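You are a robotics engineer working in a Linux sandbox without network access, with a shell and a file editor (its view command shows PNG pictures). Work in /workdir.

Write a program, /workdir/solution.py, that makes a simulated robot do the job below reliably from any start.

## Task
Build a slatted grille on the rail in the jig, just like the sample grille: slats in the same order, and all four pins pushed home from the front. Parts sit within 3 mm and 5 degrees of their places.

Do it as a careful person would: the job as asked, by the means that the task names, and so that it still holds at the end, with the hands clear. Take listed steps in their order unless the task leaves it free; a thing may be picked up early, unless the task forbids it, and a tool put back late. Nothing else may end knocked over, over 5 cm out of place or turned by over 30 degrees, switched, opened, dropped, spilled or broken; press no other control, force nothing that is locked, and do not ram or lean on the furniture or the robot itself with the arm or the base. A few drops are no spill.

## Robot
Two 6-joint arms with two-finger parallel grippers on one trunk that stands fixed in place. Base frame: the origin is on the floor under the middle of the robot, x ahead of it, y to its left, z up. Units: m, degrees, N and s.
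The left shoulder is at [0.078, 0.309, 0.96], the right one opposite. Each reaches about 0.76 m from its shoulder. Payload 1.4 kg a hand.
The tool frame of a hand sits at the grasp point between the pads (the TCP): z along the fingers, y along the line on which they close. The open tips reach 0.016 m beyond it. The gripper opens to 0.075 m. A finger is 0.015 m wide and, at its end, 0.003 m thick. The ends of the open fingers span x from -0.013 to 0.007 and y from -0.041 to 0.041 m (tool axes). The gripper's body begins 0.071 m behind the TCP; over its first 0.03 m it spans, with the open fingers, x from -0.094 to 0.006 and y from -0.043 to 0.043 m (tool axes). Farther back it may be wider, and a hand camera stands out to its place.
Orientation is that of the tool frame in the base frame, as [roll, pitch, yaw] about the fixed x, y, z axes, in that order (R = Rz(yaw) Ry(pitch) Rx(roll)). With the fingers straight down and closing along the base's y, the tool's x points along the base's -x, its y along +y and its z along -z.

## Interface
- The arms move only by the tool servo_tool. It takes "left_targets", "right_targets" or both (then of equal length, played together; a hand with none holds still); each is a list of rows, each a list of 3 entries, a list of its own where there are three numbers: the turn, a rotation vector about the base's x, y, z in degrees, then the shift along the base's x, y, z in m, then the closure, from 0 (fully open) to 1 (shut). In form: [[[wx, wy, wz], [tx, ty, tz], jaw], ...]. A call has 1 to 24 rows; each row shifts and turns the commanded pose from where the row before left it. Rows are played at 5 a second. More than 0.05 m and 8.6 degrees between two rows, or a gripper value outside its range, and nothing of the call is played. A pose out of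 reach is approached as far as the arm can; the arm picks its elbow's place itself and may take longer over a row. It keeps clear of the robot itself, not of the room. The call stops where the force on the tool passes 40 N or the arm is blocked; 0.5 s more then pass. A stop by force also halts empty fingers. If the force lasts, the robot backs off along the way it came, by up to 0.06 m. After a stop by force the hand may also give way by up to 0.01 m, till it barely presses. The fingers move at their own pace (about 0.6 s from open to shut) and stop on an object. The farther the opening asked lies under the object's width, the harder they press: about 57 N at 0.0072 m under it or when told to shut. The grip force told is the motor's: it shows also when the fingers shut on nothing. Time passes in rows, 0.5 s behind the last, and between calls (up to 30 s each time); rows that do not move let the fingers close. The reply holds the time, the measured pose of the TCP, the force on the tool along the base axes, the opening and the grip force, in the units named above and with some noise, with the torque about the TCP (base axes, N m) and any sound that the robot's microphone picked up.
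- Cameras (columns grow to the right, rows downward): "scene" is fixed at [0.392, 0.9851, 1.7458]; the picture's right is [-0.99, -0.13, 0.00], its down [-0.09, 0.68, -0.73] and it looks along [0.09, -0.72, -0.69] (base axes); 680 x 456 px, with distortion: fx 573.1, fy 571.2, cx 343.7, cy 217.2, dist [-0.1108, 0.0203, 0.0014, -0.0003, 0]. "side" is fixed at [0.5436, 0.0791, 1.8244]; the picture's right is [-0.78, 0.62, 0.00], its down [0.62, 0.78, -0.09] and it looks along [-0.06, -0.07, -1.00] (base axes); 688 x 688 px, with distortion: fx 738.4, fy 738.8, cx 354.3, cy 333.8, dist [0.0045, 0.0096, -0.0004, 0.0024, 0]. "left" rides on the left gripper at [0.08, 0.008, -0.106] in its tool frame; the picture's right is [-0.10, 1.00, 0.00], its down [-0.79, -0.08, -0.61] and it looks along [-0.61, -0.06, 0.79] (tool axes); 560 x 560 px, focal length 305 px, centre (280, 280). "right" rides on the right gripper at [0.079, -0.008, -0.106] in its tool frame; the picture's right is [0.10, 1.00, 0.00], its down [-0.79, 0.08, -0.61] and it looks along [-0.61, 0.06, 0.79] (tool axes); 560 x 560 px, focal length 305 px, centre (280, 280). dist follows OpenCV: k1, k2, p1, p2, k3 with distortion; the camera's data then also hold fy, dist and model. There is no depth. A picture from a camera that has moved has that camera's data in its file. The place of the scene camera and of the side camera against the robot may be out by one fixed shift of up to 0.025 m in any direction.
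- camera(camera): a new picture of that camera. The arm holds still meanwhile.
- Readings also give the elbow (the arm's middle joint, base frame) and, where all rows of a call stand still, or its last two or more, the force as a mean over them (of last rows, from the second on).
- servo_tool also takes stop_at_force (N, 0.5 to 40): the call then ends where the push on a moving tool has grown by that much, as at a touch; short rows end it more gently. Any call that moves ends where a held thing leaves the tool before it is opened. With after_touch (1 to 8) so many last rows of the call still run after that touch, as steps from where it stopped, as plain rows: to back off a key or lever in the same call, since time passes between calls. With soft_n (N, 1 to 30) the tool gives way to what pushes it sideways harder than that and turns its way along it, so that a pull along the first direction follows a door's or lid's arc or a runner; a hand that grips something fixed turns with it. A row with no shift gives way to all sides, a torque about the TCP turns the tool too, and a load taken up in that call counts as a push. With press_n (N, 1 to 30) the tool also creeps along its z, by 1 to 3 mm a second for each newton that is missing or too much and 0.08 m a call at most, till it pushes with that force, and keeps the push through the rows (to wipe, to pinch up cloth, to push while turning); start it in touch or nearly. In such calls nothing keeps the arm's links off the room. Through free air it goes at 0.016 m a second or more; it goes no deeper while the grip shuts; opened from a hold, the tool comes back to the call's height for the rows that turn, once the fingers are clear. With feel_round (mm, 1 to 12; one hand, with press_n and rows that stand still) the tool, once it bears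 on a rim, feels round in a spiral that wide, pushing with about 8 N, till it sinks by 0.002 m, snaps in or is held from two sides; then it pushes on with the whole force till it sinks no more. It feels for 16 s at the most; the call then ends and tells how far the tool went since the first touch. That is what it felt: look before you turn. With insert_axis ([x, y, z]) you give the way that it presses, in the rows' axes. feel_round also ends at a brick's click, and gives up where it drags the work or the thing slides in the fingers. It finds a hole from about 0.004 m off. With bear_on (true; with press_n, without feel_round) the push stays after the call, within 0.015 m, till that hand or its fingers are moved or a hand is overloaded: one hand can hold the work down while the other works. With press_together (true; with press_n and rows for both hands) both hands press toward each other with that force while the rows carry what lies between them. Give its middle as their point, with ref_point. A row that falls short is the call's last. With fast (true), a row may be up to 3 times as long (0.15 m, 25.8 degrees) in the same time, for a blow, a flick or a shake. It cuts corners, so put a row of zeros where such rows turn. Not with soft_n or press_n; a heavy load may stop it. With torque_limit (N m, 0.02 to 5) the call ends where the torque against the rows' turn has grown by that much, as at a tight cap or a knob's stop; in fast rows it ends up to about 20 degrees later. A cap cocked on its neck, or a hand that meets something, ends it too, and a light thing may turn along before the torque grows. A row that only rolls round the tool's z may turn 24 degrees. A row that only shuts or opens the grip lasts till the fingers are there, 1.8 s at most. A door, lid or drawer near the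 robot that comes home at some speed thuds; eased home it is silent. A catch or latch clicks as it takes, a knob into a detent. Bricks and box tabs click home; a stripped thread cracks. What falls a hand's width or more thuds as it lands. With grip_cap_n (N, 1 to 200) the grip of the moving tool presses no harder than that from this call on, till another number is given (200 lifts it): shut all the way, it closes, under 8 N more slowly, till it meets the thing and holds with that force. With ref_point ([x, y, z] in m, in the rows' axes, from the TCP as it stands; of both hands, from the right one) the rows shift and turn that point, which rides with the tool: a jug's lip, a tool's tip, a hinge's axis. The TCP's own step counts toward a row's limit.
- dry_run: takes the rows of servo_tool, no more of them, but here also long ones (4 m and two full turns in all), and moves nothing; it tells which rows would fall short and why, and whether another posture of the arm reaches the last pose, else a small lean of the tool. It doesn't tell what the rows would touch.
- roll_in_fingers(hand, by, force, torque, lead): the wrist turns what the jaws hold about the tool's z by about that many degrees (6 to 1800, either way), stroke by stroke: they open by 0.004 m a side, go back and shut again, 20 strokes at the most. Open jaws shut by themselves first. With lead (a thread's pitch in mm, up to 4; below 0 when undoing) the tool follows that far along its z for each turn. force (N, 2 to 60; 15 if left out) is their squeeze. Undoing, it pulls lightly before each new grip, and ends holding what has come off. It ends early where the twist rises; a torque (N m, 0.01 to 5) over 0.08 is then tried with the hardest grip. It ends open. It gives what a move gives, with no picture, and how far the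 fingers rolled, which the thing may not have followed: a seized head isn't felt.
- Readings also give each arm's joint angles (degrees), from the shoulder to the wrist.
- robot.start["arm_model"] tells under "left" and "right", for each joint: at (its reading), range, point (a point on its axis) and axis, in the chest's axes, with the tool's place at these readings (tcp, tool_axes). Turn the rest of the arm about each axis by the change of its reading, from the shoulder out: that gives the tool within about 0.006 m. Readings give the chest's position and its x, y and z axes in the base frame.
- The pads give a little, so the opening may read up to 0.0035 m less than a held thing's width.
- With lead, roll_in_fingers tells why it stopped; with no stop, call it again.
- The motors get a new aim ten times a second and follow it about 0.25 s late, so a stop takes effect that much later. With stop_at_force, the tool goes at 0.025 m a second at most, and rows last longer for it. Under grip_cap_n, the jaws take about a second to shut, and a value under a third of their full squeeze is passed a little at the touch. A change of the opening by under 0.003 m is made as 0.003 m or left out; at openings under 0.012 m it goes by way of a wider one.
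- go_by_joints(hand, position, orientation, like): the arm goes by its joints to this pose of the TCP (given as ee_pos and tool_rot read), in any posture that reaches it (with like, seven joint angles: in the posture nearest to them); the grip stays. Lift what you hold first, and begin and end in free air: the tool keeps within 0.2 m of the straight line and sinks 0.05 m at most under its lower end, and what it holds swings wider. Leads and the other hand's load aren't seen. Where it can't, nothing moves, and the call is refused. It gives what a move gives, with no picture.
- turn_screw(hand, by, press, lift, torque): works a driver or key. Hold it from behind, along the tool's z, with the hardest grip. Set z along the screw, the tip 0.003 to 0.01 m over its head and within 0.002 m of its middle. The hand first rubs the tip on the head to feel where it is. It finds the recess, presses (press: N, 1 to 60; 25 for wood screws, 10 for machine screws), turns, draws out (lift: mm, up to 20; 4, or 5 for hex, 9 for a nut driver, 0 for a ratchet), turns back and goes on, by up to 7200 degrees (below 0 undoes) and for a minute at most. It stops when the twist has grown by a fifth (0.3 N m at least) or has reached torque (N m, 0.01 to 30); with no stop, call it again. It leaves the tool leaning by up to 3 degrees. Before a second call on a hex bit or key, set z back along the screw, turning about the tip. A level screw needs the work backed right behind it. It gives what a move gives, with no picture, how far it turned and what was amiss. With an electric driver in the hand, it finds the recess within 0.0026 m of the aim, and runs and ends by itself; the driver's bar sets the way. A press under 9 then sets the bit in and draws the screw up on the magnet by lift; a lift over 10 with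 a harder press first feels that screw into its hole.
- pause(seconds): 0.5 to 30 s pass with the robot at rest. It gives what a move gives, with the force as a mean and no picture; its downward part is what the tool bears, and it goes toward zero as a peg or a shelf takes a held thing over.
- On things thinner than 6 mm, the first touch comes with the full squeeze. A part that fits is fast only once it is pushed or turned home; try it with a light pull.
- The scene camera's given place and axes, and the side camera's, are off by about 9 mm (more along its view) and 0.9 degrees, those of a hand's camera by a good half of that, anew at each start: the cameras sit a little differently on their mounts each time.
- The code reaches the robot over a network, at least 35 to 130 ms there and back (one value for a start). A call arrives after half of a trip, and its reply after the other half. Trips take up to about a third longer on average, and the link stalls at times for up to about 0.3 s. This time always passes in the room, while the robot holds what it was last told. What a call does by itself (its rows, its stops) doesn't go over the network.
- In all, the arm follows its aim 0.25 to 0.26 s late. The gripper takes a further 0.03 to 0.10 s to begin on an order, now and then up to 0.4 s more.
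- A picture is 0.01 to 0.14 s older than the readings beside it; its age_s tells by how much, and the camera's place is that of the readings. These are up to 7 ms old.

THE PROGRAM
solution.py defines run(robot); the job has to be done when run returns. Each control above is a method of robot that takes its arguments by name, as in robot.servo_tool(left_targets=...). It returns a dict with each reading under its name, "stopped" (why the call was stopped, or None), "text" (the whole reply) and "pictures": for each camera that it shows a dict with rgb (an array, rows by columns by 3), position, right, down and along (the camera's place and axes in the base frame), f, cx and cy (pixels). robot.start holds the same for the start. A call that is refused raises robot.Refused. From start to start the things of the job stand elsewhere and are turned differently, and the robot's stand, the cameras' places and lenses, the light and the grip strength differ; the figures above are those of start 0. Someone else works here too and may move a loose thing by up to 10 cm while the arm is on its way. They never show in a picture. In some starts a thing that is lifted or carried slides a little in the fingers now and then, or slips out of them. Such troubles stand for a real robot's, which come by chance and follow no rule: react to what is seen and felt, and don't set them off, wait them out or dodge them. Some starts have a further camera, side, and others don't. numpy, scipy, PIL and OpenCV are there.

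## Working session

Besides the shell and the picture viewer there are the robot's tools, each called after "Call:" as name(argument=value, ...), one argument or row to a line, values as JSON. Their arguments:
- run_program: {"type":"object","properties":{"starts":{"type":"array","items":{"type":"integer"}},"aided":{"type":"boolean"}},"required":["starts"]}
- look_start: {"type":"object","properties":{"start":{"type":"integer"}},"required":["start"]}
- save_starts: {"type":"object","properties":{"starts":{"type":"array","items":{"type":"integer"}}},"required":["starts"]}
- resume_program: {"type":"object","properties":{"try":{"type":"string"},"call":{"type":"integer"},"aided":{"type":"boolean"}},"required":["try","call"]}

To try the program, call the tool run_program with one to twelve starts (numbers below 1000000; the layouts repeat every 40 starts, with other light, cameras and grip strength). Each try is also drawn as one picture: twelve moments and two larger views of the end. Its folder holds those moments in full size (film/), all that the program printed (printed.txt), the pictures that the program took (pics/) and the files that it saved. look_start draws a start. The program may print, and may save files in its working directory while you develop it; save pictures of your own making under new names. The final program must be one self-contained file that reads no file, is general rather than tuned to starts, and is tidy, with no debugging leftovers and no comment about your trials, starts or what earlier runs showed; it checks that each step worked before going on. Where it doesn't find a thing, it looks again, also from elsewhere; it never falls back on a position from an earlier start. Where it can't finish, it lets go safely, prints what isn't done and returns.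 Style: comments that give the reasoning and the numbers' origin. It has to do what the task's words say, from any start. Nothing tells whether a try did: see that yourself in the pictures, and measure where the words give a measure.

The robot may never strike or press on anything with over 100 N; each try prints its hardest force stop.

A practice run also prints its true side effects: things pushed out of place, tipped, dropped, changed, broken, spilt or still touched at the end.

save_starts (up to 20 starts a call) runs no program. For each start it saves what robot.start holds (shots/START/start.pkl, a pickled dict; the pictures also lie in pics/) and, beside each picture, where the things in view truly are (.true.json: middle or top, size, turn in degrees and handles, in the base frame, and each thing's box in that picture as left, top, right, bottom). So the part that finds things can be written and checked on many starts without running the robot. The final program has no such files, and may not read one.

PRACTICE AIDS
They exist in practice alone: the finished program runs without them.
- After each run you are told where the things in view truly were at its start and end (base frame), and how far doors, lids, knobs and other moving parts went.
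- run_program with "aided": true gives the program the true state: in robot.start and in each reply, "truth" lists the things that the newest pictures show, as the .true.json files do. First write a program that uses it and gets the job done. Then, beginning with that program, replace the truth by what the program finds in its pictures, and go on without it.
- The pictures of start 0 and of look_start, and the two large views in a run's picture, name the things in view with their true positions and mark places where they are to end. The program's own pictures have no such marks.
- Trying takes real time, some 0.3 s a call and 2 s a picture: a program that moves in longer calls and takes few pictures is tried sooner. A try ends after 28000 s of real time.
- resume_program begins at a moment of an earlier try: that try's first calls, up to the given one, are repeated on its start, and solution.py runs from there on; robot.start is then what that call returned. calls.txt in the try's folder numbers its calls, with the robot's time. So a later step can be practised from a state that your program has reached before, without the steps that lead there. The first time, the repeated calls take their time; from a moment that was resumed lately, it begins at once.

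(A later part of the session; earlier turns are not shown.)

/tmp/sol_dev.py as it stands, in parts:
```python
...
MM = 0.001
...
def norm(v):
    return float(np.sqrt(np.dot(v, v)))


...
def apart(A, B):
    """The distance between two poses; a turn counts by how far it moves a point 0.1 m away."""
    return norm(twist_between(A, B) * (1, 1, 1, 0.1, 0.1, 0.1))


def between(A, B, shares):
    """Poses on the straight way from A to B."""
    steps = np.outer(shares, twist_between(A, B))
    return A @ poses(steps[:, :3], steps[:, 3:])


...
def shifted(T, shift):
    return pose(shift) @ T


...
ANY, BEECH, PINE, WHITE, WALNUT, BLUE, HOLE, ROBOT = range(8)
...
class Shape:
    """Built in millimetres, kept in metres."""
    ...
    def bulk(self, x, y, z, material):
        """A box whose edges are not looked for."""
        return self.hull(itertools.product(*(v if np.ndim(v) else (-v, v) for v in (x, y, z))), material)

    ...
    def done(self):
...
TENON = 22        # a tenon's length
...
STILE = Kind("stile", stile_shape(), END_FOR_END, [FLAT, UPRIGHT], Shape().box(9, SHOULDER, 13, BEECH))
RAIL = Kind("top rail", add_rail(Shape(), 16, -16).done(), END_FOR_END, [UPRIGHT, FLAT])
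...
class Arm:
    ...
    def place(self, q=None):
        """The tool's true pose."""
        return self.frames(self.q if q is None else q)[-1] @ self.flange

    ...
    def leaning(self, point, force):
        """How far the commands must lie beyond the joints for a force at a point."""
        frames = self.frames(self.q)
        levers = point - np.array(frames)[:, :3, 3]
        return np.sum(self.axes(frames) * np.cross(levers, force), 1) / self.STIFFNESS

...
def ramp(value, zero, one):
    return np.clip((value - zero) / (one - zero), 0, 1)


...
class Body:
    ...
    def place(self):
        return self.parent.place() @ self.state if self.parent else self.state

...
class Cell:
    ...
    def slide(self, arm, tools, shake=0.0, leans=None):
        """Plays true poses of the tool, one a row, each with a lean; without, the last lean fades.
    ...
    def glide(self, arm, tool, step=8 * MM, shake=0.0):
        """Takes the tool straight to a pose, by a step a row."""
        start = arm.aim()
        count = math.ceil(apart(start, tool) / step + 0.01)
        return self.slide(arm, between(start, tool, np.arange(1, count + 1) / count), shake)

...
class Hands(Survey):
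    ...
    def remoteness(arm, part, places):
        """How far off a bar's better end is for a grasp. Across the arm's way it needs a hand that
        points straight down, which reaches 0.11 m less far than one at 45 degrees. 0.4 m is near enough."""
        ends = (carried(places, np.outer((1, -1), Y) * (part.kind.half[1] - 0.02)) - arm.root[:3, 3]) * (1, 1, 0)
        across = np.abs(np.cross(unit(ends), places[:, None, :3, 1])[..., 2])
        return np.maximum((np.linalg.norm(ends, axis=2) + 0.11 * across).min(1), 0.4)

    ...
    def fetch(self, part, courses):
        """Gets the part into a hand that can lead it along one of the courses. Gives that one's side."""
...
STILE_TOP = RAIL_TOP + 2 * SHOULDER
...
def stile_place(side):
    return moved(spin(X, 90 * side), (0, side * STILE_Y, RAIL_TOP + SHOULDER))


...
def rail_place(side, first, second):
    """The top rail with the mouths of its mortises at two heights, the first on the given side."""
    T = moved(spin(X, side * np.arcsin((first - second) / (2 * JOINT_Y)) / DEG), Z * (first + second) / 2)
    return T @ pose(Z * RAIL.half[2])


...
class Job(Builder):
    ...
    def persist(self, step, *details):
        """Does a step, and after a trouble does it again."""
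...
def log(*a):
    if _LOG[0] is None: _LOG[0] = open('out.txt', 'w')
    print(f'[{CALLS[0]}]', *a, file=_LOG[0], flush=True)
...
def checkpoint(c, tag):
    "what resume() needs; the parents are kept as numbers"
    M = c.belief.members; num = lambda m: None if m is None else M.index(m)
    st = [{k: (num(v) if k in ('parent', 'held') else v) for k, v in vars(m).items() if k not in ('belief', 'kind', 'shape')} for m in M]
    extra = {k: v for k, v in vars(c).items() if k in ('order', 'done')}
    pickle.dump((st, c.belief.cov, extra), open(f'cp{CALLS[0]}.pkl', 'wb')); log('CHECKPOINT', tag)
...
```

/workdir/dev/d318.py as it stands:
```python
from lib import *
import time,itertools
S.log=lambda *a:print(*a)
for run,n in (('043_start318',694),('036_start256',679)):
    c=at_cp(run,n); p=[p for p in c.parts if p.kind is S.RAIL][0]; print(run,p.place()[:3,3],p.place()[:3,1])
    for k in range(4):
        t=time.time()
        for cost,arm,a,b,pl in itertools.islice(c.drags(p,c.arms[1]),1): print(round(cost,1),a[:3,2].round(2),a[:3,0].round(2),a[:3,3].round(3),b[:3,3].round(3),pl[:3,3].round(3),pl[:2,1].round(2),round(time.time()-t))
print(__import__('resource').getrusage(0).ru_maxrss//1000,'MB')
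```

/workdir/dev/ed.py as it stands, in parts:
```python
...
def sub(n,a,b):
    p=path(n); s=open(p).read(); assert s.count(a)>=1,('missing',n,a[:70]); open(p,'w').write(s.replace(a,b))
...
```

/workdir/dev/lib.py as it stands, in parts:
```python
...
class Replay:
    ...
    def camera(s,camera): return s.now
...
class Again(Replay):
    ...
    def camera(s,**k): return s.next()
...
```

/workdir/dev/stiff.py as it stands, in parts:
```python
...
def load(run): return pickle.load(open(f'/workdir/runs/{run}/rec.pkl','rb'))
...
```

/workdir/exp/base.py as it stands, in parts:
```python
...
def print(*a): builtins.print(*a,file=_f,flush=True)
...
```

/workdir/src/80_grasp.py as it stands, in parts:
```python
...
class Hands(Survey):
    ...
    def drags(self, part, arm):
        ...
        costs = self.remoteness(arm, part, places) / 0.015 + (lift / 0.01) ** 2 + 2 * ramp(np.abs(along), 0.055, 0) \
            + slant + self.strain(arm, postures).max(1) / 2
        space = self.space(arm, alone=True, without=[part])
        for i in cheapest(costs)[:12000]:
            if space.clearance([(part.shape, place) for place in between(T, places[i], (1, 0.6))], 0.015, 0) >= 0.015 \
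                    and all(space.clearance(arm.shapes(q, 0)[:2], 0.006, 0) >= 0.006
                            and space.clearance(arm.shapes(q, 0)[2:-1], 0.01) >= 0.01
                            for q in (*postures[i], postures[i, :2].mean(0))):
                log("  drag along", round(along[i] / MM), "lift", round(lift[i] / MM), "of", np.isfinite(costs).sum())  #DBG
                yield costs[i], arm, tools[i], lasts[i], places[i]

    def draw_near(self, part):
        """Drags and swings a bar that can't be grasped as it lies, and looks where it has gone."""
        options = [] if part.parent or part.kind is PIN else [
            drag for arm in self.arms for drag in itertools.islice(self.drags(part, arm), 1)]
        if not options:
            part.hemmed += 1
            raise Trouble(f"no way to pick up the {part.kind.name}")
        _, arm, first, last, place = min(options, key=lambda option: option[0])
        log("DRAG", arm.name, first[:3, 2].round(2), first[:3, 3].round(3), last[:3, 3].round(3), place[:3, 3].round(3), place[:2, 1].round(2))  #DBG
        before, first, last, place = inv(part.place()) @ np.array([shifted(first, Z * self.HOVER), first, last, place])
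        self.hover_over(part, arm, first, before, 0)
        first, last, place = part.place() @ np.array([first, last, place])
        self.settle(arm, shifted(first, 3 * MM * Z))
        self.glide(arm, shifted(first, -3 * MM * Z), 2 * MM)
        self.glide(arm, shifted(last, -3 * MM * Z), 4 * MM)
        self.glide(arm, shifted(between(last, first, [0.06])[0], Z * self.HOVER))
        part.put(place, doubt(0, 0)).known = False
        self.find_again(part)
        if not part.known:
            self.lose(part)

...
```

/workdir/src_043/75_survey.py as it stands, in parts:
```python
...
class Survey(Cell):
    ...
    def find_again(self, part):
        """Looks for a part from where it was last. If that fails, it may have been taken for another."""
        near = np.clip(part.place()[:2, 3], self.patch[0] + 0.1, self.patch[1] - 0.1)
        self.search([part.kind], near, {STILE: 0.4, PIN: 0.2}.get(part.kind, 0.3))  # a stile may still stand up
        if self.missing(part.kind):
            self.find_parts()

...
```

```bash
cd /workdir; cat > /tmp/e.py <<'EOF'
from ed import *
sub('80', '''        costs = self.remoteness(arm, part, places) / 0.015 + (lift / 0.01) ** 2 + 2 * ramp(np.abs(along), 0.055, 0) \\
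''', '''        bite = np.maximum(np.ptp(corners[:, 2]) - 5 * MM - lift, 0.1 * MM)
        costs = self.remoteness(arm, part, places) / 0.015 + 0.03 / bite + 2 * ramp(np.abs(along), 0.055, 0) \\
''')
sub('80', '"lift", round(lift[i] / MM)', '"bite", round(bite[i] / MM, 1)')
sub('80', '''        self.glide(arm, shifted(first, -3 * MM * Z), 2 * MM)
        self.glide(arm, shifted(last, -3 * MM * Z), 4 * MM)
''', '''        # A slanting finger is a wedge on the bar's edge, and has to bear down so as not to ride up.
        rows = np.arange(-6, apart(first, last) / (4 * MM))
        self.slide(arm, between(first, last, ramp(rows, 0, rows[-1])), 0,
                   np.outer(ramp(rows, -7, -1), arm.leaning(first[:3, 3], -1.5 * Z)))
''')
EOF
PYTHONPATH=dev:/tmp:. python3 /tmp/e.py; ./py dev/d318.py
python3 - <<'EOF'
import json,glob,numpy as np
o=[]
for k in range(40):
    for f in glob.glob(f'/workdir/shots/{k}/pics/*.true.json'):
        d=json.load(open(f)); d=d if isinstance(d,list) else d.get('things',d); r=[t for t in d if 'top grille' in t['name']]
        if r:
            c=np.array(r[0]['centre'][:2])-[.078,-.309]; a=np.radians(r[0]['yaw']); u=np.array([np.cos(a),np.sin(a)])
            rem=min(np.linalg.norm(e)+.11*abs(e[0]*u[1]-e[1]*u[0])/np.linalg.norm(e) for e in (c+.08*u,c-.08*u)); o.append((round(rem,3),k,r[0]['centre'][:2],r[0]['yaw'])); break
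for x in sorted(o)[::-1][:14]: print(*x)
EOF
cat > exp/drag.py <<'EOF'

def main(robot):
    class J(Job):
        def ghosts(s):
            if not s.jig.known or not getattr(s, 'fake', 0): return []
            return [(STILE.shape, s.jig.place() @ stile_place(side)) for side in (1, -1)] + [(PANEL, s.jig.place())]
        def draw_near(s, part):
            try: Job.draw_near(s, part)
            finally: log('TRUE', [(t['centre'], t['yaw'], t['tilt']) for t in robot.camera(camera='scene').get('truth', []) if 'top' in t['name']])
    PANEL = Shape().bulk(3, 80, (80, 260), ROBOT).done()
    c = J(robot)
    c.persist(c.find_fixtures); c.persist(c.read_sample); c.persist(c.find_parts); c.fake = 1
    checkpoint(c, 'survey')
    part = [p for p in c.parts if p.kind is RAIL][0]; part.home = rail_place(1, STILE_TOP, STILE_TOP); tips = STILE_TOP + TENON
    heights = (tips + 20, tips + 30), (tips, tips + 5), (STILE_TOP + 8, STILE_TOP + 8)
    c.TRIES = 3
    c.persist(lambda: (part.known or c.find_again(part), c.fetch(part, {side: [rail_place(side, *e) for e in heights] for side in (1, -1)})))
    print('held')
run = main
EOF
./build.py exp/drag.py; sed -n '/def find_again/,/^    def /p' src/75_survey.py
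```

```text
043_start318 [ 0.7441 -0.1336  0.7559] [-0.673   0.7397  0.001 ]
  drag along -33 bite 1.5 of 3404
75.1 [ 0.75  0.55 -0.38] [ 0.45 -0.83 -0.32] [ 0.766 -0.148  0.778] [ 0.72  -0.164  0.781] [ 0.707 -0.144  0.756] [-0.36  0.93] 1
  drag along -33 bite 0.9 of 3381
84.9 [ 0.73  0.59 -0.36] [ 0.54 -0.81 -0.23] [ 0.767 -0.149  0.777] [ 0.683 -0.176  0.781] [ 0.678 -0.154  0.756] [-0.09  1.  ] 1
  drag along -28 bite 1.5 of 3440
74.2 [ 0.89 -0.2  -0.42] [ 0.15  0.98 -0.15] [ 0.764 -0.142  0.777] [ 0.74  -0.249  0.78 ] [ 0.728 -0.234  0.756] [-0.34  0.94] 1
036_start256 [ 0.7988 -0.2841  0.756 ] [-0.5097  0.8604 -0.0014]
  drag along 77 bite 8.6 of 2412
48.9 [ 0.76  0.4  -0.51] [ 0.24 -0.9  -0.35] [ 0.774 -0.201  0.773] [ 0.689 -0.272  0.776] [ 0.745 -0.313  0.756] [-0.96  0.29] 0
  drag along 70 bite 6.8 of 2398
48.5 [ 0.78  0.43 -0.46] [ 0.36 -0.9  -0.23] [ 0.777 -0.208  0.773] [ 0.683 -0.268  0.775] [ 0.734 -0.307  0.756] [-0.95  0.33] 0
  drag along 76 bite 7.2 of 2378
50.0 [ 0.73  0.49 -0.47] [ 0.43 -0.87 -0.25] [ 0.774 -0.204  0.773] [ 0.678 -0.229  0.776] [ 0.73  -0.28   0.756] [-0.89  0.46] 0
  drag along 73 bite 10.3 of 2271
48.6 [ 0.79  0.33 -0.52] [ 0.42 -0.9   0.07] [ 0.783 -0.209  0.769] [ 0.686 -0.259  0.772] [ 0.731 -0.3    0.756] [-0.93  0.36] 0
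331 MB
0.817 5 [0.785, -0.133] 87.0
0.788 16 [0.799, -0.283] -59.0
0.761 14 [0.737, -0.252] -74.0
0.758 38 [0.745, -0.138] 132.0
0.758 34 [0.747, -0.215] -61.0
0.758 18 [0.731, -0.137] 84.0
0.757 17 [0.709, -0.12] -62.0
0.751 22 [0.647, 0.006] -51.0
0.748 24 [0.71, -0.196] -86.0
0.745 37 [0.709, -0.107] -93.0
0.736 28 [0.725, -0.175] -103.0
0.733 0 [0.731, -0.158] -108.0
0.728 13 [0.687, -0.199] 96.0
0.72 29 [0.711, -0.033] -112.0
    def find_again(self, part):
        """Looks for a part from where it was last. If that fails, it may have been taken for another."""
        near = np.clip(part.place()[:2, 3], self.patch[0] + 0.1, self.patch[1] - 0.1)
        self.search([part.kind], near, {STILE: 0.4, PIN: 0.2}.get(part.kind, 0.3))  # a stile may still stand up
        if self.missing(part.kind):
            self.find_parts()

    def search(self, kinds, near, distance=0.3):
```

Call:
run_program(
  starts=[318,38,78,5,45,256,16,254,34,18,17,302],
  aided=true,
)

```text
start 318: the program ran to its end; ended at 333 s after 128 calls; force stops 0; side effects: sd top is still touched; picture: runs/044_start318/film.png
truly, at the start (base frame, m): grille stile middle [0.39, -0.032, 0.749], turned -2.0 degrees; grille stile middle [0.491, 0.004, 0.749], turned 10.0 degrees; white slat middle [0.405, -0.25, 0.754], turned -90.0 degrees; beech slat middle [0.405, 0.29, 0.758], turned -90.0 degrees; walnut slat middle [0.557, -0.25, 0.754], turned -90.0 degrees; beech slat middle [0.443, 0.29, 0.758], turned -90.0 degrees; white slat middle [0.443, -0.25, 0.754], turned -90.0 degrees; beech slat middle [0.481, 0.29, 0.758], turned -90.0 degrees; white slat middle [0.481, -0.25, 0.754], turned -90.0 degrees; beech slat middle [0.519, 0.29, 0.758], turned -90.0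 degrees; walnut slat middle [0.595, -0.25, 0.754], turned -90.0 degrees; beech slat middle [0.557, 0.29, 0.758], turned -90.0 degrees; white slat middle [0.519, -0.25, 0.754], turned -90.0 degrees; top grille rail middle [0.745, -0.138, 0.756], turned 132.0 degrees; walnut pin middle [0.67, 0.358, 0.757], turned -90.0 degrees; walnut pin middle [0.67, 0.313, 0.757], turned -90.0 degrees
truly, at the end (base frame, m): grille stile middle [0.39, -0.032, 0.749], turned -2.0 degrees; grille stile middle [0.491, 0.004, 0.749], turned 10.0 degrees; white slat middle [0.405, -0.25, 0.754], turned -90.0 degrees; beech slat middle [0.405, 0.29, 0.758], turned -90.0 degrees; walnut slat middle [0.557, -0.25, 0.754], turned -90.0 degrees; beech slat middle [0.443, 0.29, 0.758], turned -90.0 degrees; white slat middle [0.443, -0.25, 0.754], turned -90.0 degrees; beech slat middle [0.481, 0.29, 0.758], turned -90.0 degrees; white slat middle [0.481, -0.25, 0.754], turned -90.0 degrees; beech slat middle [0.519, 0.29, 0.758], turned -90.0 degrees; walnut slat middle [0.595, -0.25, 0.754], turned -90.0 degrees; beech slat middle [0.557, 0.29, 0.758], turned -90.0 degrees; white slat middle [0.519, -0.25, 0.754], turned -90.0 degrees; top grille rail middle [0.488, -0.045, 0.883], turned -83.0 degrees; walnut pin middle [0.67, 0.358, 0.757], turned -90.0 degrees; walnut pin middle [0.67, 0.313, 0.757], turned -90.0 degrees
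held

start 38: the program ran to its end; ended at 187 s after 85 calls; force stops 0; side effects: sd top is still touched; picture: runs/044_start38/film.png
truly, at the start (base frame, m): grille stile middle [0.39, -0.032, 0.749], turned -2.0 degrees; grille stile middle [0.491, 0.004, 0.749], turned 10.0 degrees; white slat middle [0.405, -0.25, 0.754], turned -90.0 degrees; beech slat middle [0.405, 0.29, 0.758], turned -90.0 degrees; walnut slat middle [0.557, -0.25, 0.754], turned -90.0 degrees; beech slat middle [0.443, 0.29, 0.758], turned -90.0 degrees; white slat middle [0.443, -0.25, 0.754], turned -90.0 degrees; beech slat middle [0.481, 0.29, 0.758], turned -90.0 degrees; white slat middle [0.481, -0.25, 0.754], turned -90.0 degrees; beech slat middle [0.519, 0.29, 0.758], turned -90.0 degrees; walnut slat middle [0.595, -0.25, 0.754], turned -90.0 degrees; beech slat middle [0.557, 0.29, 0.758], turned -90.0 degrees; white slat middle [0.519, -0.25, 0.754], turned -90.0 degrees; top grille rail middle [0.745, -0.138, 0.756], turned 132.0 degrees; walnut pin middle [0.67, 0.357, 0.757], turned -90.0 degrees; walnut pin middle [0.67, 0.312, 0.757], turned -90.0 degrees
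truly, at the end (base frame, m): grille stile middle [0.39, -0.032, 0.749], turned -2.0 degrees; grille stile middle [0.491, 0.004, 0.749], turned 10.0 degrees; white slat middle [0.405, -0.25, 0.754], turned -90.0 degrees; beech slat middle [0.405, 0.29, 0.758], turned -90.0 degrees; walnut slat middle [0.557, -0.25, 0.754], turned -90.0 degrees; beech slat middle [0.443, 0.29, 0.758], turned -90.0 degrees; white slat middle [0.443, -0.25, 0.754], turned -90.0 degrees; beech slat middle [0.481, 0.29, 0.758], turned -90.0 degrees; white slat middle [0.481, -0.25, 0.754], turned -90.0 degrees; beech slat middle [0.519, 0.29, 0.758], turned -90.0 degrees; walnut slat middle [0.595, -0.25, 0.754], turned -90.0 degrees; beech slat middle [0.557, 0.29, 0.758], turned -90.0 degrees; white slat middle [0.519, -0.25, 0.754], turned -90.0 degrees; top grille rail middle [0.49, -0.047, 0.893], turned 98.0 degrees; walnut pin middle [0.67, 0.357, 0.757], turned -90.0 degrees; walnut pin middle [0.67, 0.312, 0.757], turned -90.0 degrees
held

start 78: the program ran to its end; ended at 337 s after 135 calls; force stops 0; side effects: sd top is still touched; picture: runs/044_start78/film.png
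truly, at the start (base frame, m): grille stile middle [0.39, -0.032, 0.749], turned -2.0 degrees; grille stile middle [0.491, 0.004, 0.749], turned 10.0 degrees; white slat middle [0.405, -0.25, 0.754], turned -90.0 degrees; beech slat middle [0.405, 0.29, 0.758], turned -90.0 degrees; walnut slat middle [0.557, -0.25, 0.754], turned -90.0 degrees; beech slat middle [0.443, 0.29, 0.758], turned -90.0 degrees; white slat middle [0.443, -0.25, 0.754], turned -90.0 degrees; beech slat middle [0.481, 0.29, 0.758], turned -90.0 degrees; white slat middle [0.481, -0.25, 0.754], turned -90.0 degrees; beech slat middle [0.519, 0.29, 0.758], turned -90.0 degrees; walnut slat middle [0.595, -0.25, 0.754], turned -90.0 degrees; beech slat middle [0.557, 0.29, 0.758], turned -90.0 degrees; white slat middle [0.519, -0.25, 0.754], turned -90.0 degrees; top grille rail middle [0.745, -0.138, 0.756], turned 132.0 degrees; walnut pin middle [0.67, 0.357, 0.757], turned -90.0 degrees; walnut pin middle [0.67, 0.312, 0.757], turned -90.0 degrees
truly, at the end (base frame, m): grille stile middle [0.39, -0.032, 0.749], turned -2.0 degrees; grille stile middle [0.491, 0.004, 0.749], turned 10.0 degrees; white slat middle [0.405, -0.25, 0.754], turned -90.0 degrees; beech slat middle [0.405, 0.29, 0.758], turned -90.0 degrees; walnut slat middle [0.557, -0.25, 0.754], turned -90.0 degrees; beech slat middle [0.443, 0.29, 0.758], turned -90.0 degrees; white slat middle [0.443, -0.25, 0.754], turned -90.0 degrees; beech slat middle [0.481, 0.29, 0.758], turned -90.0 degrees; white slat middle [0.481, -0.25, 0.754], turned -90.0 degrees; beech slat middle [0.519, 0.29, 0.758], turned -90.0 degrees; walnut slat middle [0.595, -0.25, 0.754], turned -90.0 degrees; beech slat middle [0.557,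 0.29, 0.758], turned -90.0 degrees; white slat middle [0.519, -0.25, 0.754], turned -90.0 degrees; top grille rail middle [0.486, -0.047, 0.881], turned -83.0 degrees; walnut pin middle [0.67, 0.357, 0.757], turned -90.0 degrees; walnut pin middle [0.67, 0.312, 0.757], turned -90.0 degrees
held

start 5: the program ran to its end; ended at 212 s after 95 calls; force stops 0; side effects: sd top is still touched; picture: runs/044_start5/film.png
truly, at the start (base frame, m): grille stile middle [0.393, 0.049, 0.749], turned 1.0 degrees; grille stile middle [0.489, 0.045, 0.749], turned -16.0 degrees; white slat middle [0.405, -0.25, 0.754], turned -90.0 degrees; beech slat middle [0.405, 0.29, 0.758], turned -90.0 degrees; walnut slat middle [0.557, -0.25, 0.754], turned -90.0 degrees; beech slat middle [0.443, 0.29, 0.758], turned -90.0 degrees; white slat middle [0.443, -0.25, 0.754], turned -90.0 degrees; beech slat middle [0.481, 0.29, 0.758], turned -90.0 degrees; white slat middle [0.481, -0.25, 0.754], turned -90.0 degrees; beech slat middle [0.519, 0.29, 0.758], turned -90.0 degrees; walnut slat middle [0.595, -0.25, 0.754], turned -90.0 degrees; beech slat middle [0.557, 0.29, 0.758], turned -90.0 degrees; white slat middle [0.519, -0.25, 0.754], turned -90.0 degrees; top grille rail middle [0.785, -0.133, 0.756], turned 87.0 degrees; walnut pin middle [0.67, 0.357, 0.757], turned -90.0 degrees; walnut pin middle [0.67, 0.312, 0.757], turned -90.0 degrees
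truly, at the end (base frame, m): grille stile middle [0.393, 0.049, 0.749], turned 1.0 degrees; grille stile middle [0.489, 0.045, 0.749], turned -16.0 degrees; white slat middle [0.405, -0.25, 0.754], turned -90.0 degrees; beech slat middle [0.405, 0.29, 0.758], turned -90.0 degrees; walnut slat middle [0.557, -0.25, 0.754], turned -90.0 degrees; beech slat middle [0.443, 0.29, 0.758], turned -90.0 degrees; white slat middle [0.443, -0.25, 0.754], turned -90.0 degrees; beech slat middle [0.481, 0.29, 0.758], turned -90.0 degrees; white slat middle [0.481, -0.25, 0.754], turned -90.0 degrees; beech slat middle [0.519, 0.29, 0.758], turned -90.0 degrees; walnut slat middle [0.595, -0.25, 0.754], turned -90.0 degrees; beech slat middle [0.557, 0.29, 0.758], turned -90.0 degrees; white slat middle [0.519, -0.25, 0.754], turned -90.0 degrees; top grille rail middle [0.522, -0.042, 0.851], turned 69.0 degrees; walnut pin middle [0.67, 0.357, 0.757], turned -90.0 degrees; walnut pin middle [0.67, 0.312, 0.757], turned -90.0 degrees
held

start 45: the simulator could not run this start; take another

start 256: the program ran to its end; ended at 266 s after 125 calls; force stops 0; side effects: sd top is still touched; picture: runs/044_start256/film.png
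truly, at the start (base frame, m): grille stile middle [0.413, 0.031, 0.749], turned -2.0 degrees; grille stile middle [0.518, -0.085, 0.749], turned -2.0 degrees; white slat middle [0.405, -0.3, 0.754], turned -90.0 degrees; beech slat middle [0.405, 0.24, 0.758], turned -90.0 degrees; walnut slat middle [0.557, -0.3, 0.754], turned -90.0 degrees; beech slat middle [0.443, 0.24, 0.758], turned -90.0 degrees; white slat middle [0.443, -0.3, 0.754], turned -90.0 degrees; beech slat middle [0.481, 0.24, 0.758], turned -90.0 degrees; white slat middle [0.481, -0.3, 0.754], turned -90.0 degrees; beech slat middle [0.519, 0.24, 0.758], turned -90.0 degrees; walnut slat middle [0.595, -0.3, 0.754], turned -90.0 degrees; beech slat middle [0.557, 0.24, 0.758], turned -90.0 degrees; white slat middle [0.519, -0.3, 0.754], turned -90.0 degrees; top grille rail middle [0.799, -0.283, 0.756], turned -59.0 degrees; walnut pin middle [0.67, 0.308, 0.757], turned -90.0 degrees; walnut pin middle [0.67, 0.263, 0.757], turned -90.0 degrees
truly, at the end (base frame, m): grille stile middle [0.413, 0.031, 0.749], turned -2.0 degrees; grille stile middle [0.518, -0.085, 0.749], turned -2.0 degrees; white slat middle [0.405, -0.3, 0.754], turned -90.0 degrees; beech slat middle [0.405, 0.24, 0.758], turned -90.0 degrees; walnut slat middle [0.557, -0.3, 0.754], turned -90.0 degrees; beech slat middle [0.443, 0.24, 0.758], turned -90.0 degrees; white slat middle [0.443, -0.3, 0.754], turned -90.0 degrees; beech slat middle [0.481, 0.24, 0.758], turned -90.0 degrees; white slat middle [0.481, -0.3, 0.754], turned -90.0 degrees; beech slat middle [0.519, 0.24, 0.758], turned -90.0 degrees; walnut slat middle [0.595, -0.3, 0.754], turned -90.0 degrees; beech slat middle [0.557, 0.24, 0.758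], turned -90.0 degrees; white slat middle [0.519, -0.3, 0.754], turned -90.0 degrees; top grille rail middle [0.487, -0.097, 0.884], turned 97.0 degrees; walnut pin middle [0.67, 0.308, 0.757], turned -90.0 degrees; walnut pin middle [0.67, 0.263, 0.757], turned -90.0 degrees
held

start 16: the program ran to its end; ended at 305 s after 141 calls; force stops 0; side effects: sd top is still touched; picture: runs/044_start16/film.png
truly, at the start (base frame, m): grille stile middle [0.413, 0.031, 0.749], turned -2.0 degrees; grille stile middle [0.518, -0.085, 0.749], turned -2.0 degrees; white slat middle [0.405, -0.3, 0.754], turned -90.0 degrees; beech slat middle [0.405, 0.24, 0.758], turned -90.0 degrees; walnut slat middle [0.557, -0.3, 0.754], turned -90.0 degrees; beech slat middle [0.443, 0.24, 0.758], turned -90.0 degrees; white slat middle [0.443, -0.3, 0.754], turned -90.0 degrees; beech slat middle [0.481, 0.24, 0.758], turned -90.0 degrees; white slat middle [0.481, -0.3, 0.754], turned -90.0 degrees; beech slat middle [0.519, 0.24, 0.758], turned -90.0 degrees; walnut slat middle [0.595, -0.3, 0.754], turned -90.0 degrees; beech slat middle [0.557, 0.24, 0.758], turned -90.0 degrees; white slat middle [0.519, -0.3, 0.754], turned -90.0 degrees; top grille rail middle [0.799, -0.283, 0.756], turned -59.0 degrees; walnut pin middle [0.67, 0.308, 0.757], turned -90.0 degrees; walnut pin middle [0.67, 0.263, 0.757], turned -90.0 degrees
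truly, at the end (base frame, m): grille stile middle [0.413, 0.031, 0.749], turned -2.0 degrees; grille stile middle [0.518, -0.085, 0.749], turned -2.0 degrees; white slat middle [0.405, -0.3, 0.754], turned -90.0 degrees; beech slat middle [0.405, 0.24, 0.758], turned -90.0 degrees; walnut slat middle [0.557, -0.3, 0.754], turned -90.0 degrees; beech slat middle [0.443, 0.24, 0.758], turned -90.0 degrees; white slat middle [0.443, -0.3, 0.754], turned -90.0 degrees; beech slat middle [0.481, 0.24, 0.758], turned -90.0 degrees; white slat middle [0.481, -0.3, 0.754], turned -90.0 degrees; beech slat middle [0.519, 0.24, 0.758], turned -90.0 degrees; walnut slat middle [0.595, -0.3, 0.754], turned -90.0 degrees; beech slat middle [0.557, 0.24, 0.758], turned -90.0 degrees; white slat middle [0.519, -0.3, 0.754], turned -90.0 degrees; top grille rail middle [0.488, -0.096, 0.884], turned 97.0 degrees; walnut pin middle [0.67, 0.308, 0.757], turned -90.0 degrees; walnut pin middle [0.67, 0.263, 0.757], turned -90.0 degrees
held

start 254: the program ran to its end; ended at 174 s after 75 calls; force stops 0; side effects: sd top is still touched; picture: runs/044_start254/film.png
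truly, at the start (base frame, m): grille stile middle [0.414, 0.031, 0.749], turned -7.0 degrees; grille stile middle [0.495, 0.018, 0.749], turned -5.0 degrees; white slat middle [0.405, -0.3, 0.754], turned -90.0 degrees; beech slat middle [0.405, 0.24, 0.758], turned -90.0 degrees; walnut slat middle [0.557, -0.3, 0.754], turned -90.0 degrees; beech slat middle [0.443, 0.24, 0.758], turned -90.0 degrees; white slat middle [0.443, -0.3, 0.754], turned -90.0 degrees; beech slat middle [0.481, 0.24, 0.758], turned -90.0 degrees; white slat middle [0.481, -0.3, 0.754], turned -90.0 degrees; beech slat middle [0.519, 0.24, 0.758], turned -90.0 degrees; walnut slat middle [0.595, -0.3, 0.754], turned -90.0 degrees; beech slat middle [0.557, 0.24, 0.758], turned -90.0 degrees; white slat middle [0.519, -0.3, 0.754], turned -90.0 degrees; top grille rail middle [0.738, -0.251, 0.756], turned -74.0 degrees; walnut pin middle [0.67, 0.308, 0.757], turned -90.0 degrees; walnut pin middle [0.67, 0.263, 0.757], turned -90.0 degrees
truly, at the end (base frame, m): grille stile middle [0.414, 0.031, 0.749], turned -7.0 degrees; grille stile middle [0.495, 0.018, 0.749], turned -5.0 degrees; white slat middle [0.405, -0.3, 0.754], turned -90.0 degrees; beech slat middle [0.405, 0.24, 0.758], turned -90.0 degrees; walnut slat middle [0.557, -0.3, 0.754], turned -90.0 degrees; beech slat middle [0.443, 0.24, 0.758], turned -90.0 degrees; white slat middle [0.443, -0.3, 0.754], turned -90.0 degrees; beech slat middle [0.481, 0.24, 0.758], turned -90.0 degrees; white slat middle [0.481, -0.3, 0.754], turned -90.0 degrees; beech slat middle [0.519, 0.24, 0.758], turned -90.0 degrees; walnut slat middle [0.595, -0.3, 0.754], turned -90.0 degrees; beech slat middle [0.557, 0.24, 0.758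], turned -90.0 degrees; white slat middle [0.519, -0.3, 0.754], turned -90.0 degrees; top grille rail middle [0.481, -0.043, 0.851], turned 92.0 degrees; walnut pin middle [0.67, 0.308, 0.757], turned -90.0 degrees; walnut pin middle [0.67, 0.263, 0.757], turned -90.0 degrees
held

start 34: the program ran to its end; ended at 268 s after 125 calls; force stops 0; side effects: sd top is still touched; picture: runs/044_start34/film.png
truly, at the start (base frame, m): grille stile middle [0.397, 0.032, 0.749], turned 9.0 degrees; grille stile middle [0.49, 0.073, 0.749], turned -4.0 degrees; white slat middle [0.405, -0.25, 0.754], turned -90.0 degrees; beech slat middle [0.405, 0.29, 0.758], turned -90.0 degrees; walnut slat middle [0.557, -0.25, 0.754], turned -90.0 degrees; beech slat middle [0.443, 0.29, 0.758], turned -90.0 degrees; white slat middle [0.443, -0.25, 0.754], turned -90.0 degrees; beech slat middle [0.481, 0.29, 0.758], turned -90.0 degrees; white slat middle [0.481, -0.25, 0.754], turned -90.0 degrees; beech slat middle [0.519, 0.29, 0.758], turned -90.0 degrees; walnut slat middle [0.595, -0.25, 0.754], turned -90.0 degrees; beech slat middle [0.557, 0.29, 0.758], turned -90.0 degrees; white slat middle [0.519, -0.25, 0.754], turned -90.0 degrees; top grille rail middle [0.747, -0.215, 0.756], turned -61.0 degrees; walnut pin middle [0.67, 0.358, 0.757], turned -90.0 degrees; walnut pin middle [0.67, 0.313, 0.757], turned -90.0 degrees
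truly, at the end (base frame, m): grille stile middle [0.397, 0.032, 0.749], turned 9.0 degrees; grille stile middle [0.49, 0.073, 0.749], turned -4.0 degrees; white slat middle [0.405, -0.25, 0.754], turned -90.0 degrees; beech slat middle [0.405, 0.29, 0.758], turned -90.0 degrees; walnut slat middle [0.557, -0.25, 0.754], turned -90.0 degrees; beech slat middle [0.443, 0.29, 0.758], turned -90.0 degrees; white slat middle [0.443, -0.25, 0.754], turned -90.0 degrees; beech slat middle [0.481, 0.29, 0.758], turned -90.0 degrees; white slat middle [0.481, -0.25, 0.754], turned -90.0 degrees; beech slat middle [0.519, 0.29, 0.758], turned -90.0 degrees; walnut slat middle [0.595, -0.25, 0.754], turned -90.0 degrees; beech slat middle [0.557, 0.29, 0.758], turned -90.0 degrees; white slat middle [0.519, -0.25, 0.754], turned -90.0 degrees; top grille rail middle [0.487, -0.045, 0.882], turned 97.0 degrees; walnut pin middle [0.67, 0.358, 0.757], turned -90.0 degrees; walnut pin middle [0.67, 0.313, 0.757], turned -90.0 degrees
held

start 18: the program ran to its end; ended at 170 s after 81 calls; force stops 0; side effects: sd top is still touched; picture: runs/044_start18/film.png
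truly, at the start (base frame, m): grille stile middle [0.379, 0.073, 0.749], turned -2.0 degrees; grille stile middle [0.443, 0.066, 0.749], turned -9.0 degrees; white slat middle [0.405, -0.2, 0.754], turned -90.0 degrees; beech slat middle [0.405, 0.34, 0.758], turned -90.0 degrees; walnut slat middle [0.557, -0.2, 0.754], turned -90.0 degrees; beech slat middle [0.443, 0.34, 0.758], turned -90.0 degrees; white slat middle [0.443, -0.2, 0.754], turned -90.0 degrees; beech slat middle [0.481, 0.34, 0.758], turned -90.0 degrees; white slat middle [0.481, -0.2, 0.754], turned -90.0 degrees; beech slat middle [0.519, 0.34, 0.758], turned -90.0 degrees; walnut slat middle [0.595, -0.2, 0.754], turned -90.0 degrees; beech slat middle [0.557, 0.34, 0.758], turned -90.0 degrees; white slat middle [0.519, -0.2, 0.754], turned -90.0 degrees; top grille rail middle [0.731, -0.137, 0.756], turned 84.0 degrees; walnut pin middle [0.67, 0.408, 0.757], turned -90.0 degrees; walnut pin middle [0.67, 0.363, 0.757], turned -90.0 degrees
truly, at the end (base frame, m): grille stile middle [0.379, 0.073, 0.749], turned -2.0 degrees; grille stile middle [0.443, 0.066, 0.749], turned -9.0 degrees; white slat middle [0.405, -0.2, 0.754], turned -90.0 degrees; beech slat middle [0.405, 0.34, 0.758], turned -90.0 degrees; walnut slat middle [0.557, -0.2, 0.754], turned -90.0 degrees; beech slat middle [0.443, 0.34, 0.758], turned -90.0 degrees; white slat middle [0.443, -0.2, 0.754], turned -90.0 degrees; beech slat middle [0.481, 0.34, 0.758], turned -90.0 degrees; white slat middle [0.481, -0.2, 0.754], turned -90.0 degrees; beech slat middle [0.519, 0.34, 0.758], turned -90.0 degrees; walnut slat middle [0.595, -0.2, 0.754], turned -90.0 degrees; beech slat middle [0.557, 0.34, 0.758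], turned -90.0 degrees; white slat middle [0.519, -0.2, 0.754], turned -90.0 degrees; top grille rail middle [0.463, 0.041, 0.868], turned 66.0 degrees; walnut pin middle [0.67, 0.408, 0.757], turned -90.0 degrees; walnut pin middle [0.67, 0.363, 0.757], turned -90.0 degrees
held

start 17: the program did not end by itself; ended at 136 s after 66 calls; force stops 0; side effects: none; picture: runs/044_start17/film.png
truly, at the start (base frame, m): grille stile middle [0.304, 0.042, 0.749], turned -12.0 degrees; grille stile middle [0.415, -0.002, 0.749], turned -1.0 degrees; white slat middle [0.305, -0.25, 0.754], turned -90.0 degrees; beech slat middle [0.305, 0.29, 0.758], turned -90.0 degrees; walnut slat middle [0.457, -0.25, 0.754], turned -90.0 degrees; beech slat middle [0.343, 0.29, 0.758], turned -90.0 degrees; white slat middle [0.343, -0.25, 0.754], turned -90.0 degrees; beech slat middle [0.381, 0.29, 0.758], turned -90.0 degrees; white slat middle [0.381, -0.25, 0.754], turned -90.0 degrees; beech slat middle [0.419, 0.29, 0.758], turned -90.0 degrees; walnut slat middle [0.495, -0.25, 0.754], turned -90.0 degrees; beech slat middle [0.457, 0.29, 0.758], turned -90.0 degrees; white slat middle [0.419, -0.25, 0.754], turned -90.0 degrees; top grille rail middle [0.709, -0.12, 0.756], turned -62.0 degrees; walnut pin middle [0.57, 0.358, 0.757], turned -90.0 degrees; walnut pin middle [0.57, 0.313, 0.757], turned -90.0 degrees
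truly, at the end (base frame, m): grille stile middle [0.304, 0.042, 0.749], turned -12.0 degrees; grille stile middle [0.415, -0.002, 0.749], turned -1.0 degrees; white slat middle [0.305, -0.25, 0.754], turned -90.0 degrees; beech slat middle [0.305, 0.29, 0.758], turned -90.0 degrees; walnut slat middle [0.457, -0.25, 0.754], turned -90.0 degrees; beech slat middle [0.343, 0.29, 0.758], turned -90.0 degrees; white slat middle [0.343, -0.25, 0.754], turned -90.0 degrees; beech slat middle [0.381, 0.29, 0.758], turned -90.0 degrees; white slat middle [0.381, -0.25, 0.754], turned -90.0 degrees; beech slat middle [0.419, 0.29, 0.758], turned -90.0 degrees; walnut slat middle [0.495, -0.25, 0.754], turned -90.0 degrees; beech slat middle [0.457, 0.29, 0.758], turned -90.0 degrees; white slat middle [0.419, -0.25, 0.754], turned -90.0 degrees; top grille rail middle [0.709, -0.12, 0.756], turned -62.0 degrees; walnut pin middle [0.57, 0.358, 0.757], turned -90.0 degrees; walnut pin middle [0.57, 0.313, 0.757], turned -90.0 degrees

start 302: the program ran to its end; ended at 158 s after 71 calls; force stops 0; side effects: sd top is still touched; picture: runs/044_start302/film.png
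truly, at the start (base frame, m): grille stile middle [0.312, 0.069, 0.749], turned -7.0 degrees; grille stile middle [0.399, 0.162, 0.749], turned -9.0 degrees; white slat middle [0.305, -0.15, 0.754], turned -90.0 degrees; beech slat middle [0.305, 0.39, 0.758], turned -90.0 degrees; walnut slat middle [0.457, -0.15, 0.754], turned -90.0 degrees; beech slat middle [0.343, 0.39, 0.758], turned -90.0 degrees; white slat middle [0.343, -0.15, 0.754], turned -90.0 degrees; beech slat middle [0.381, 0.39, 0.758], turned -90.0 degrees; white slat middle [0.381, -0.15, 0.754], turned -90.0 degrees; beech slat middle [0.419, 0.39, 0.758], turned -90.0 degrees; walnut slat middle [0.495, -0.15, 0.754], turned -90.0 degrees; beech slat middle [0.457, 0.39, 0.758], turned -90.0 degrees; white slat middle [0.419, -0.15, 0.754], turned -90.0 degrees; top grille rail middle [0.647, 0.006, 0.756], turned -51.0 degrees; walnut pin middle [0.57, 0.458, 0.757], turned -90.0 degrees; walnut pin middle [0.57, 0.413, 0.757], turned -90.0 degrees
truly, at the end (base frame, m): grille stile middle [0.312, 0.069, 0.749], turned -7.0 degrees; grille stile middle [0.399, 0.162, 0.749], turned -9.0 degrees; white slat middle [0.305, -0.15, 0.754], turned -90.0 degrees; beech slat middle [0.305, 0.39, 0.758], turned -90.0 degrees; walnut slat middle [0.457, -0.15, 0.754], turned -90.0 degrees; beech slat middle [0.343, 0.39, 0.758], turned -90.0 degrees; white slat middle [0.343, -0.15, 0.754], turned -90.0 degrees; beech slat middle [0.381, 0.39, 0.758], turned -90.0 degrees; white slat middle [0.381, -0.15, 0.754], turned -90.0 degrees; beech slat middle [0.419, 0.39, 0.758], turned -90.0 degrees; walnut slat middle [0.495, -0.15, 0.754], turned -90.0 degrees; beech slat middle [0.457, 0.39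, 0.758], turned -90.0 degrees; white slat middle [0.419, -0.15, 0.754], turned -90.0 degrees; top grille rail middle [0.403, 0.024, 0.885], turned -89.0 degrees; walnut pin middle [0.57, 0.458, 0.757], turned -90.0 degrees; walnut pin middle [0.57, 0.413, 0.757], turned -90.0 degrees
held
```

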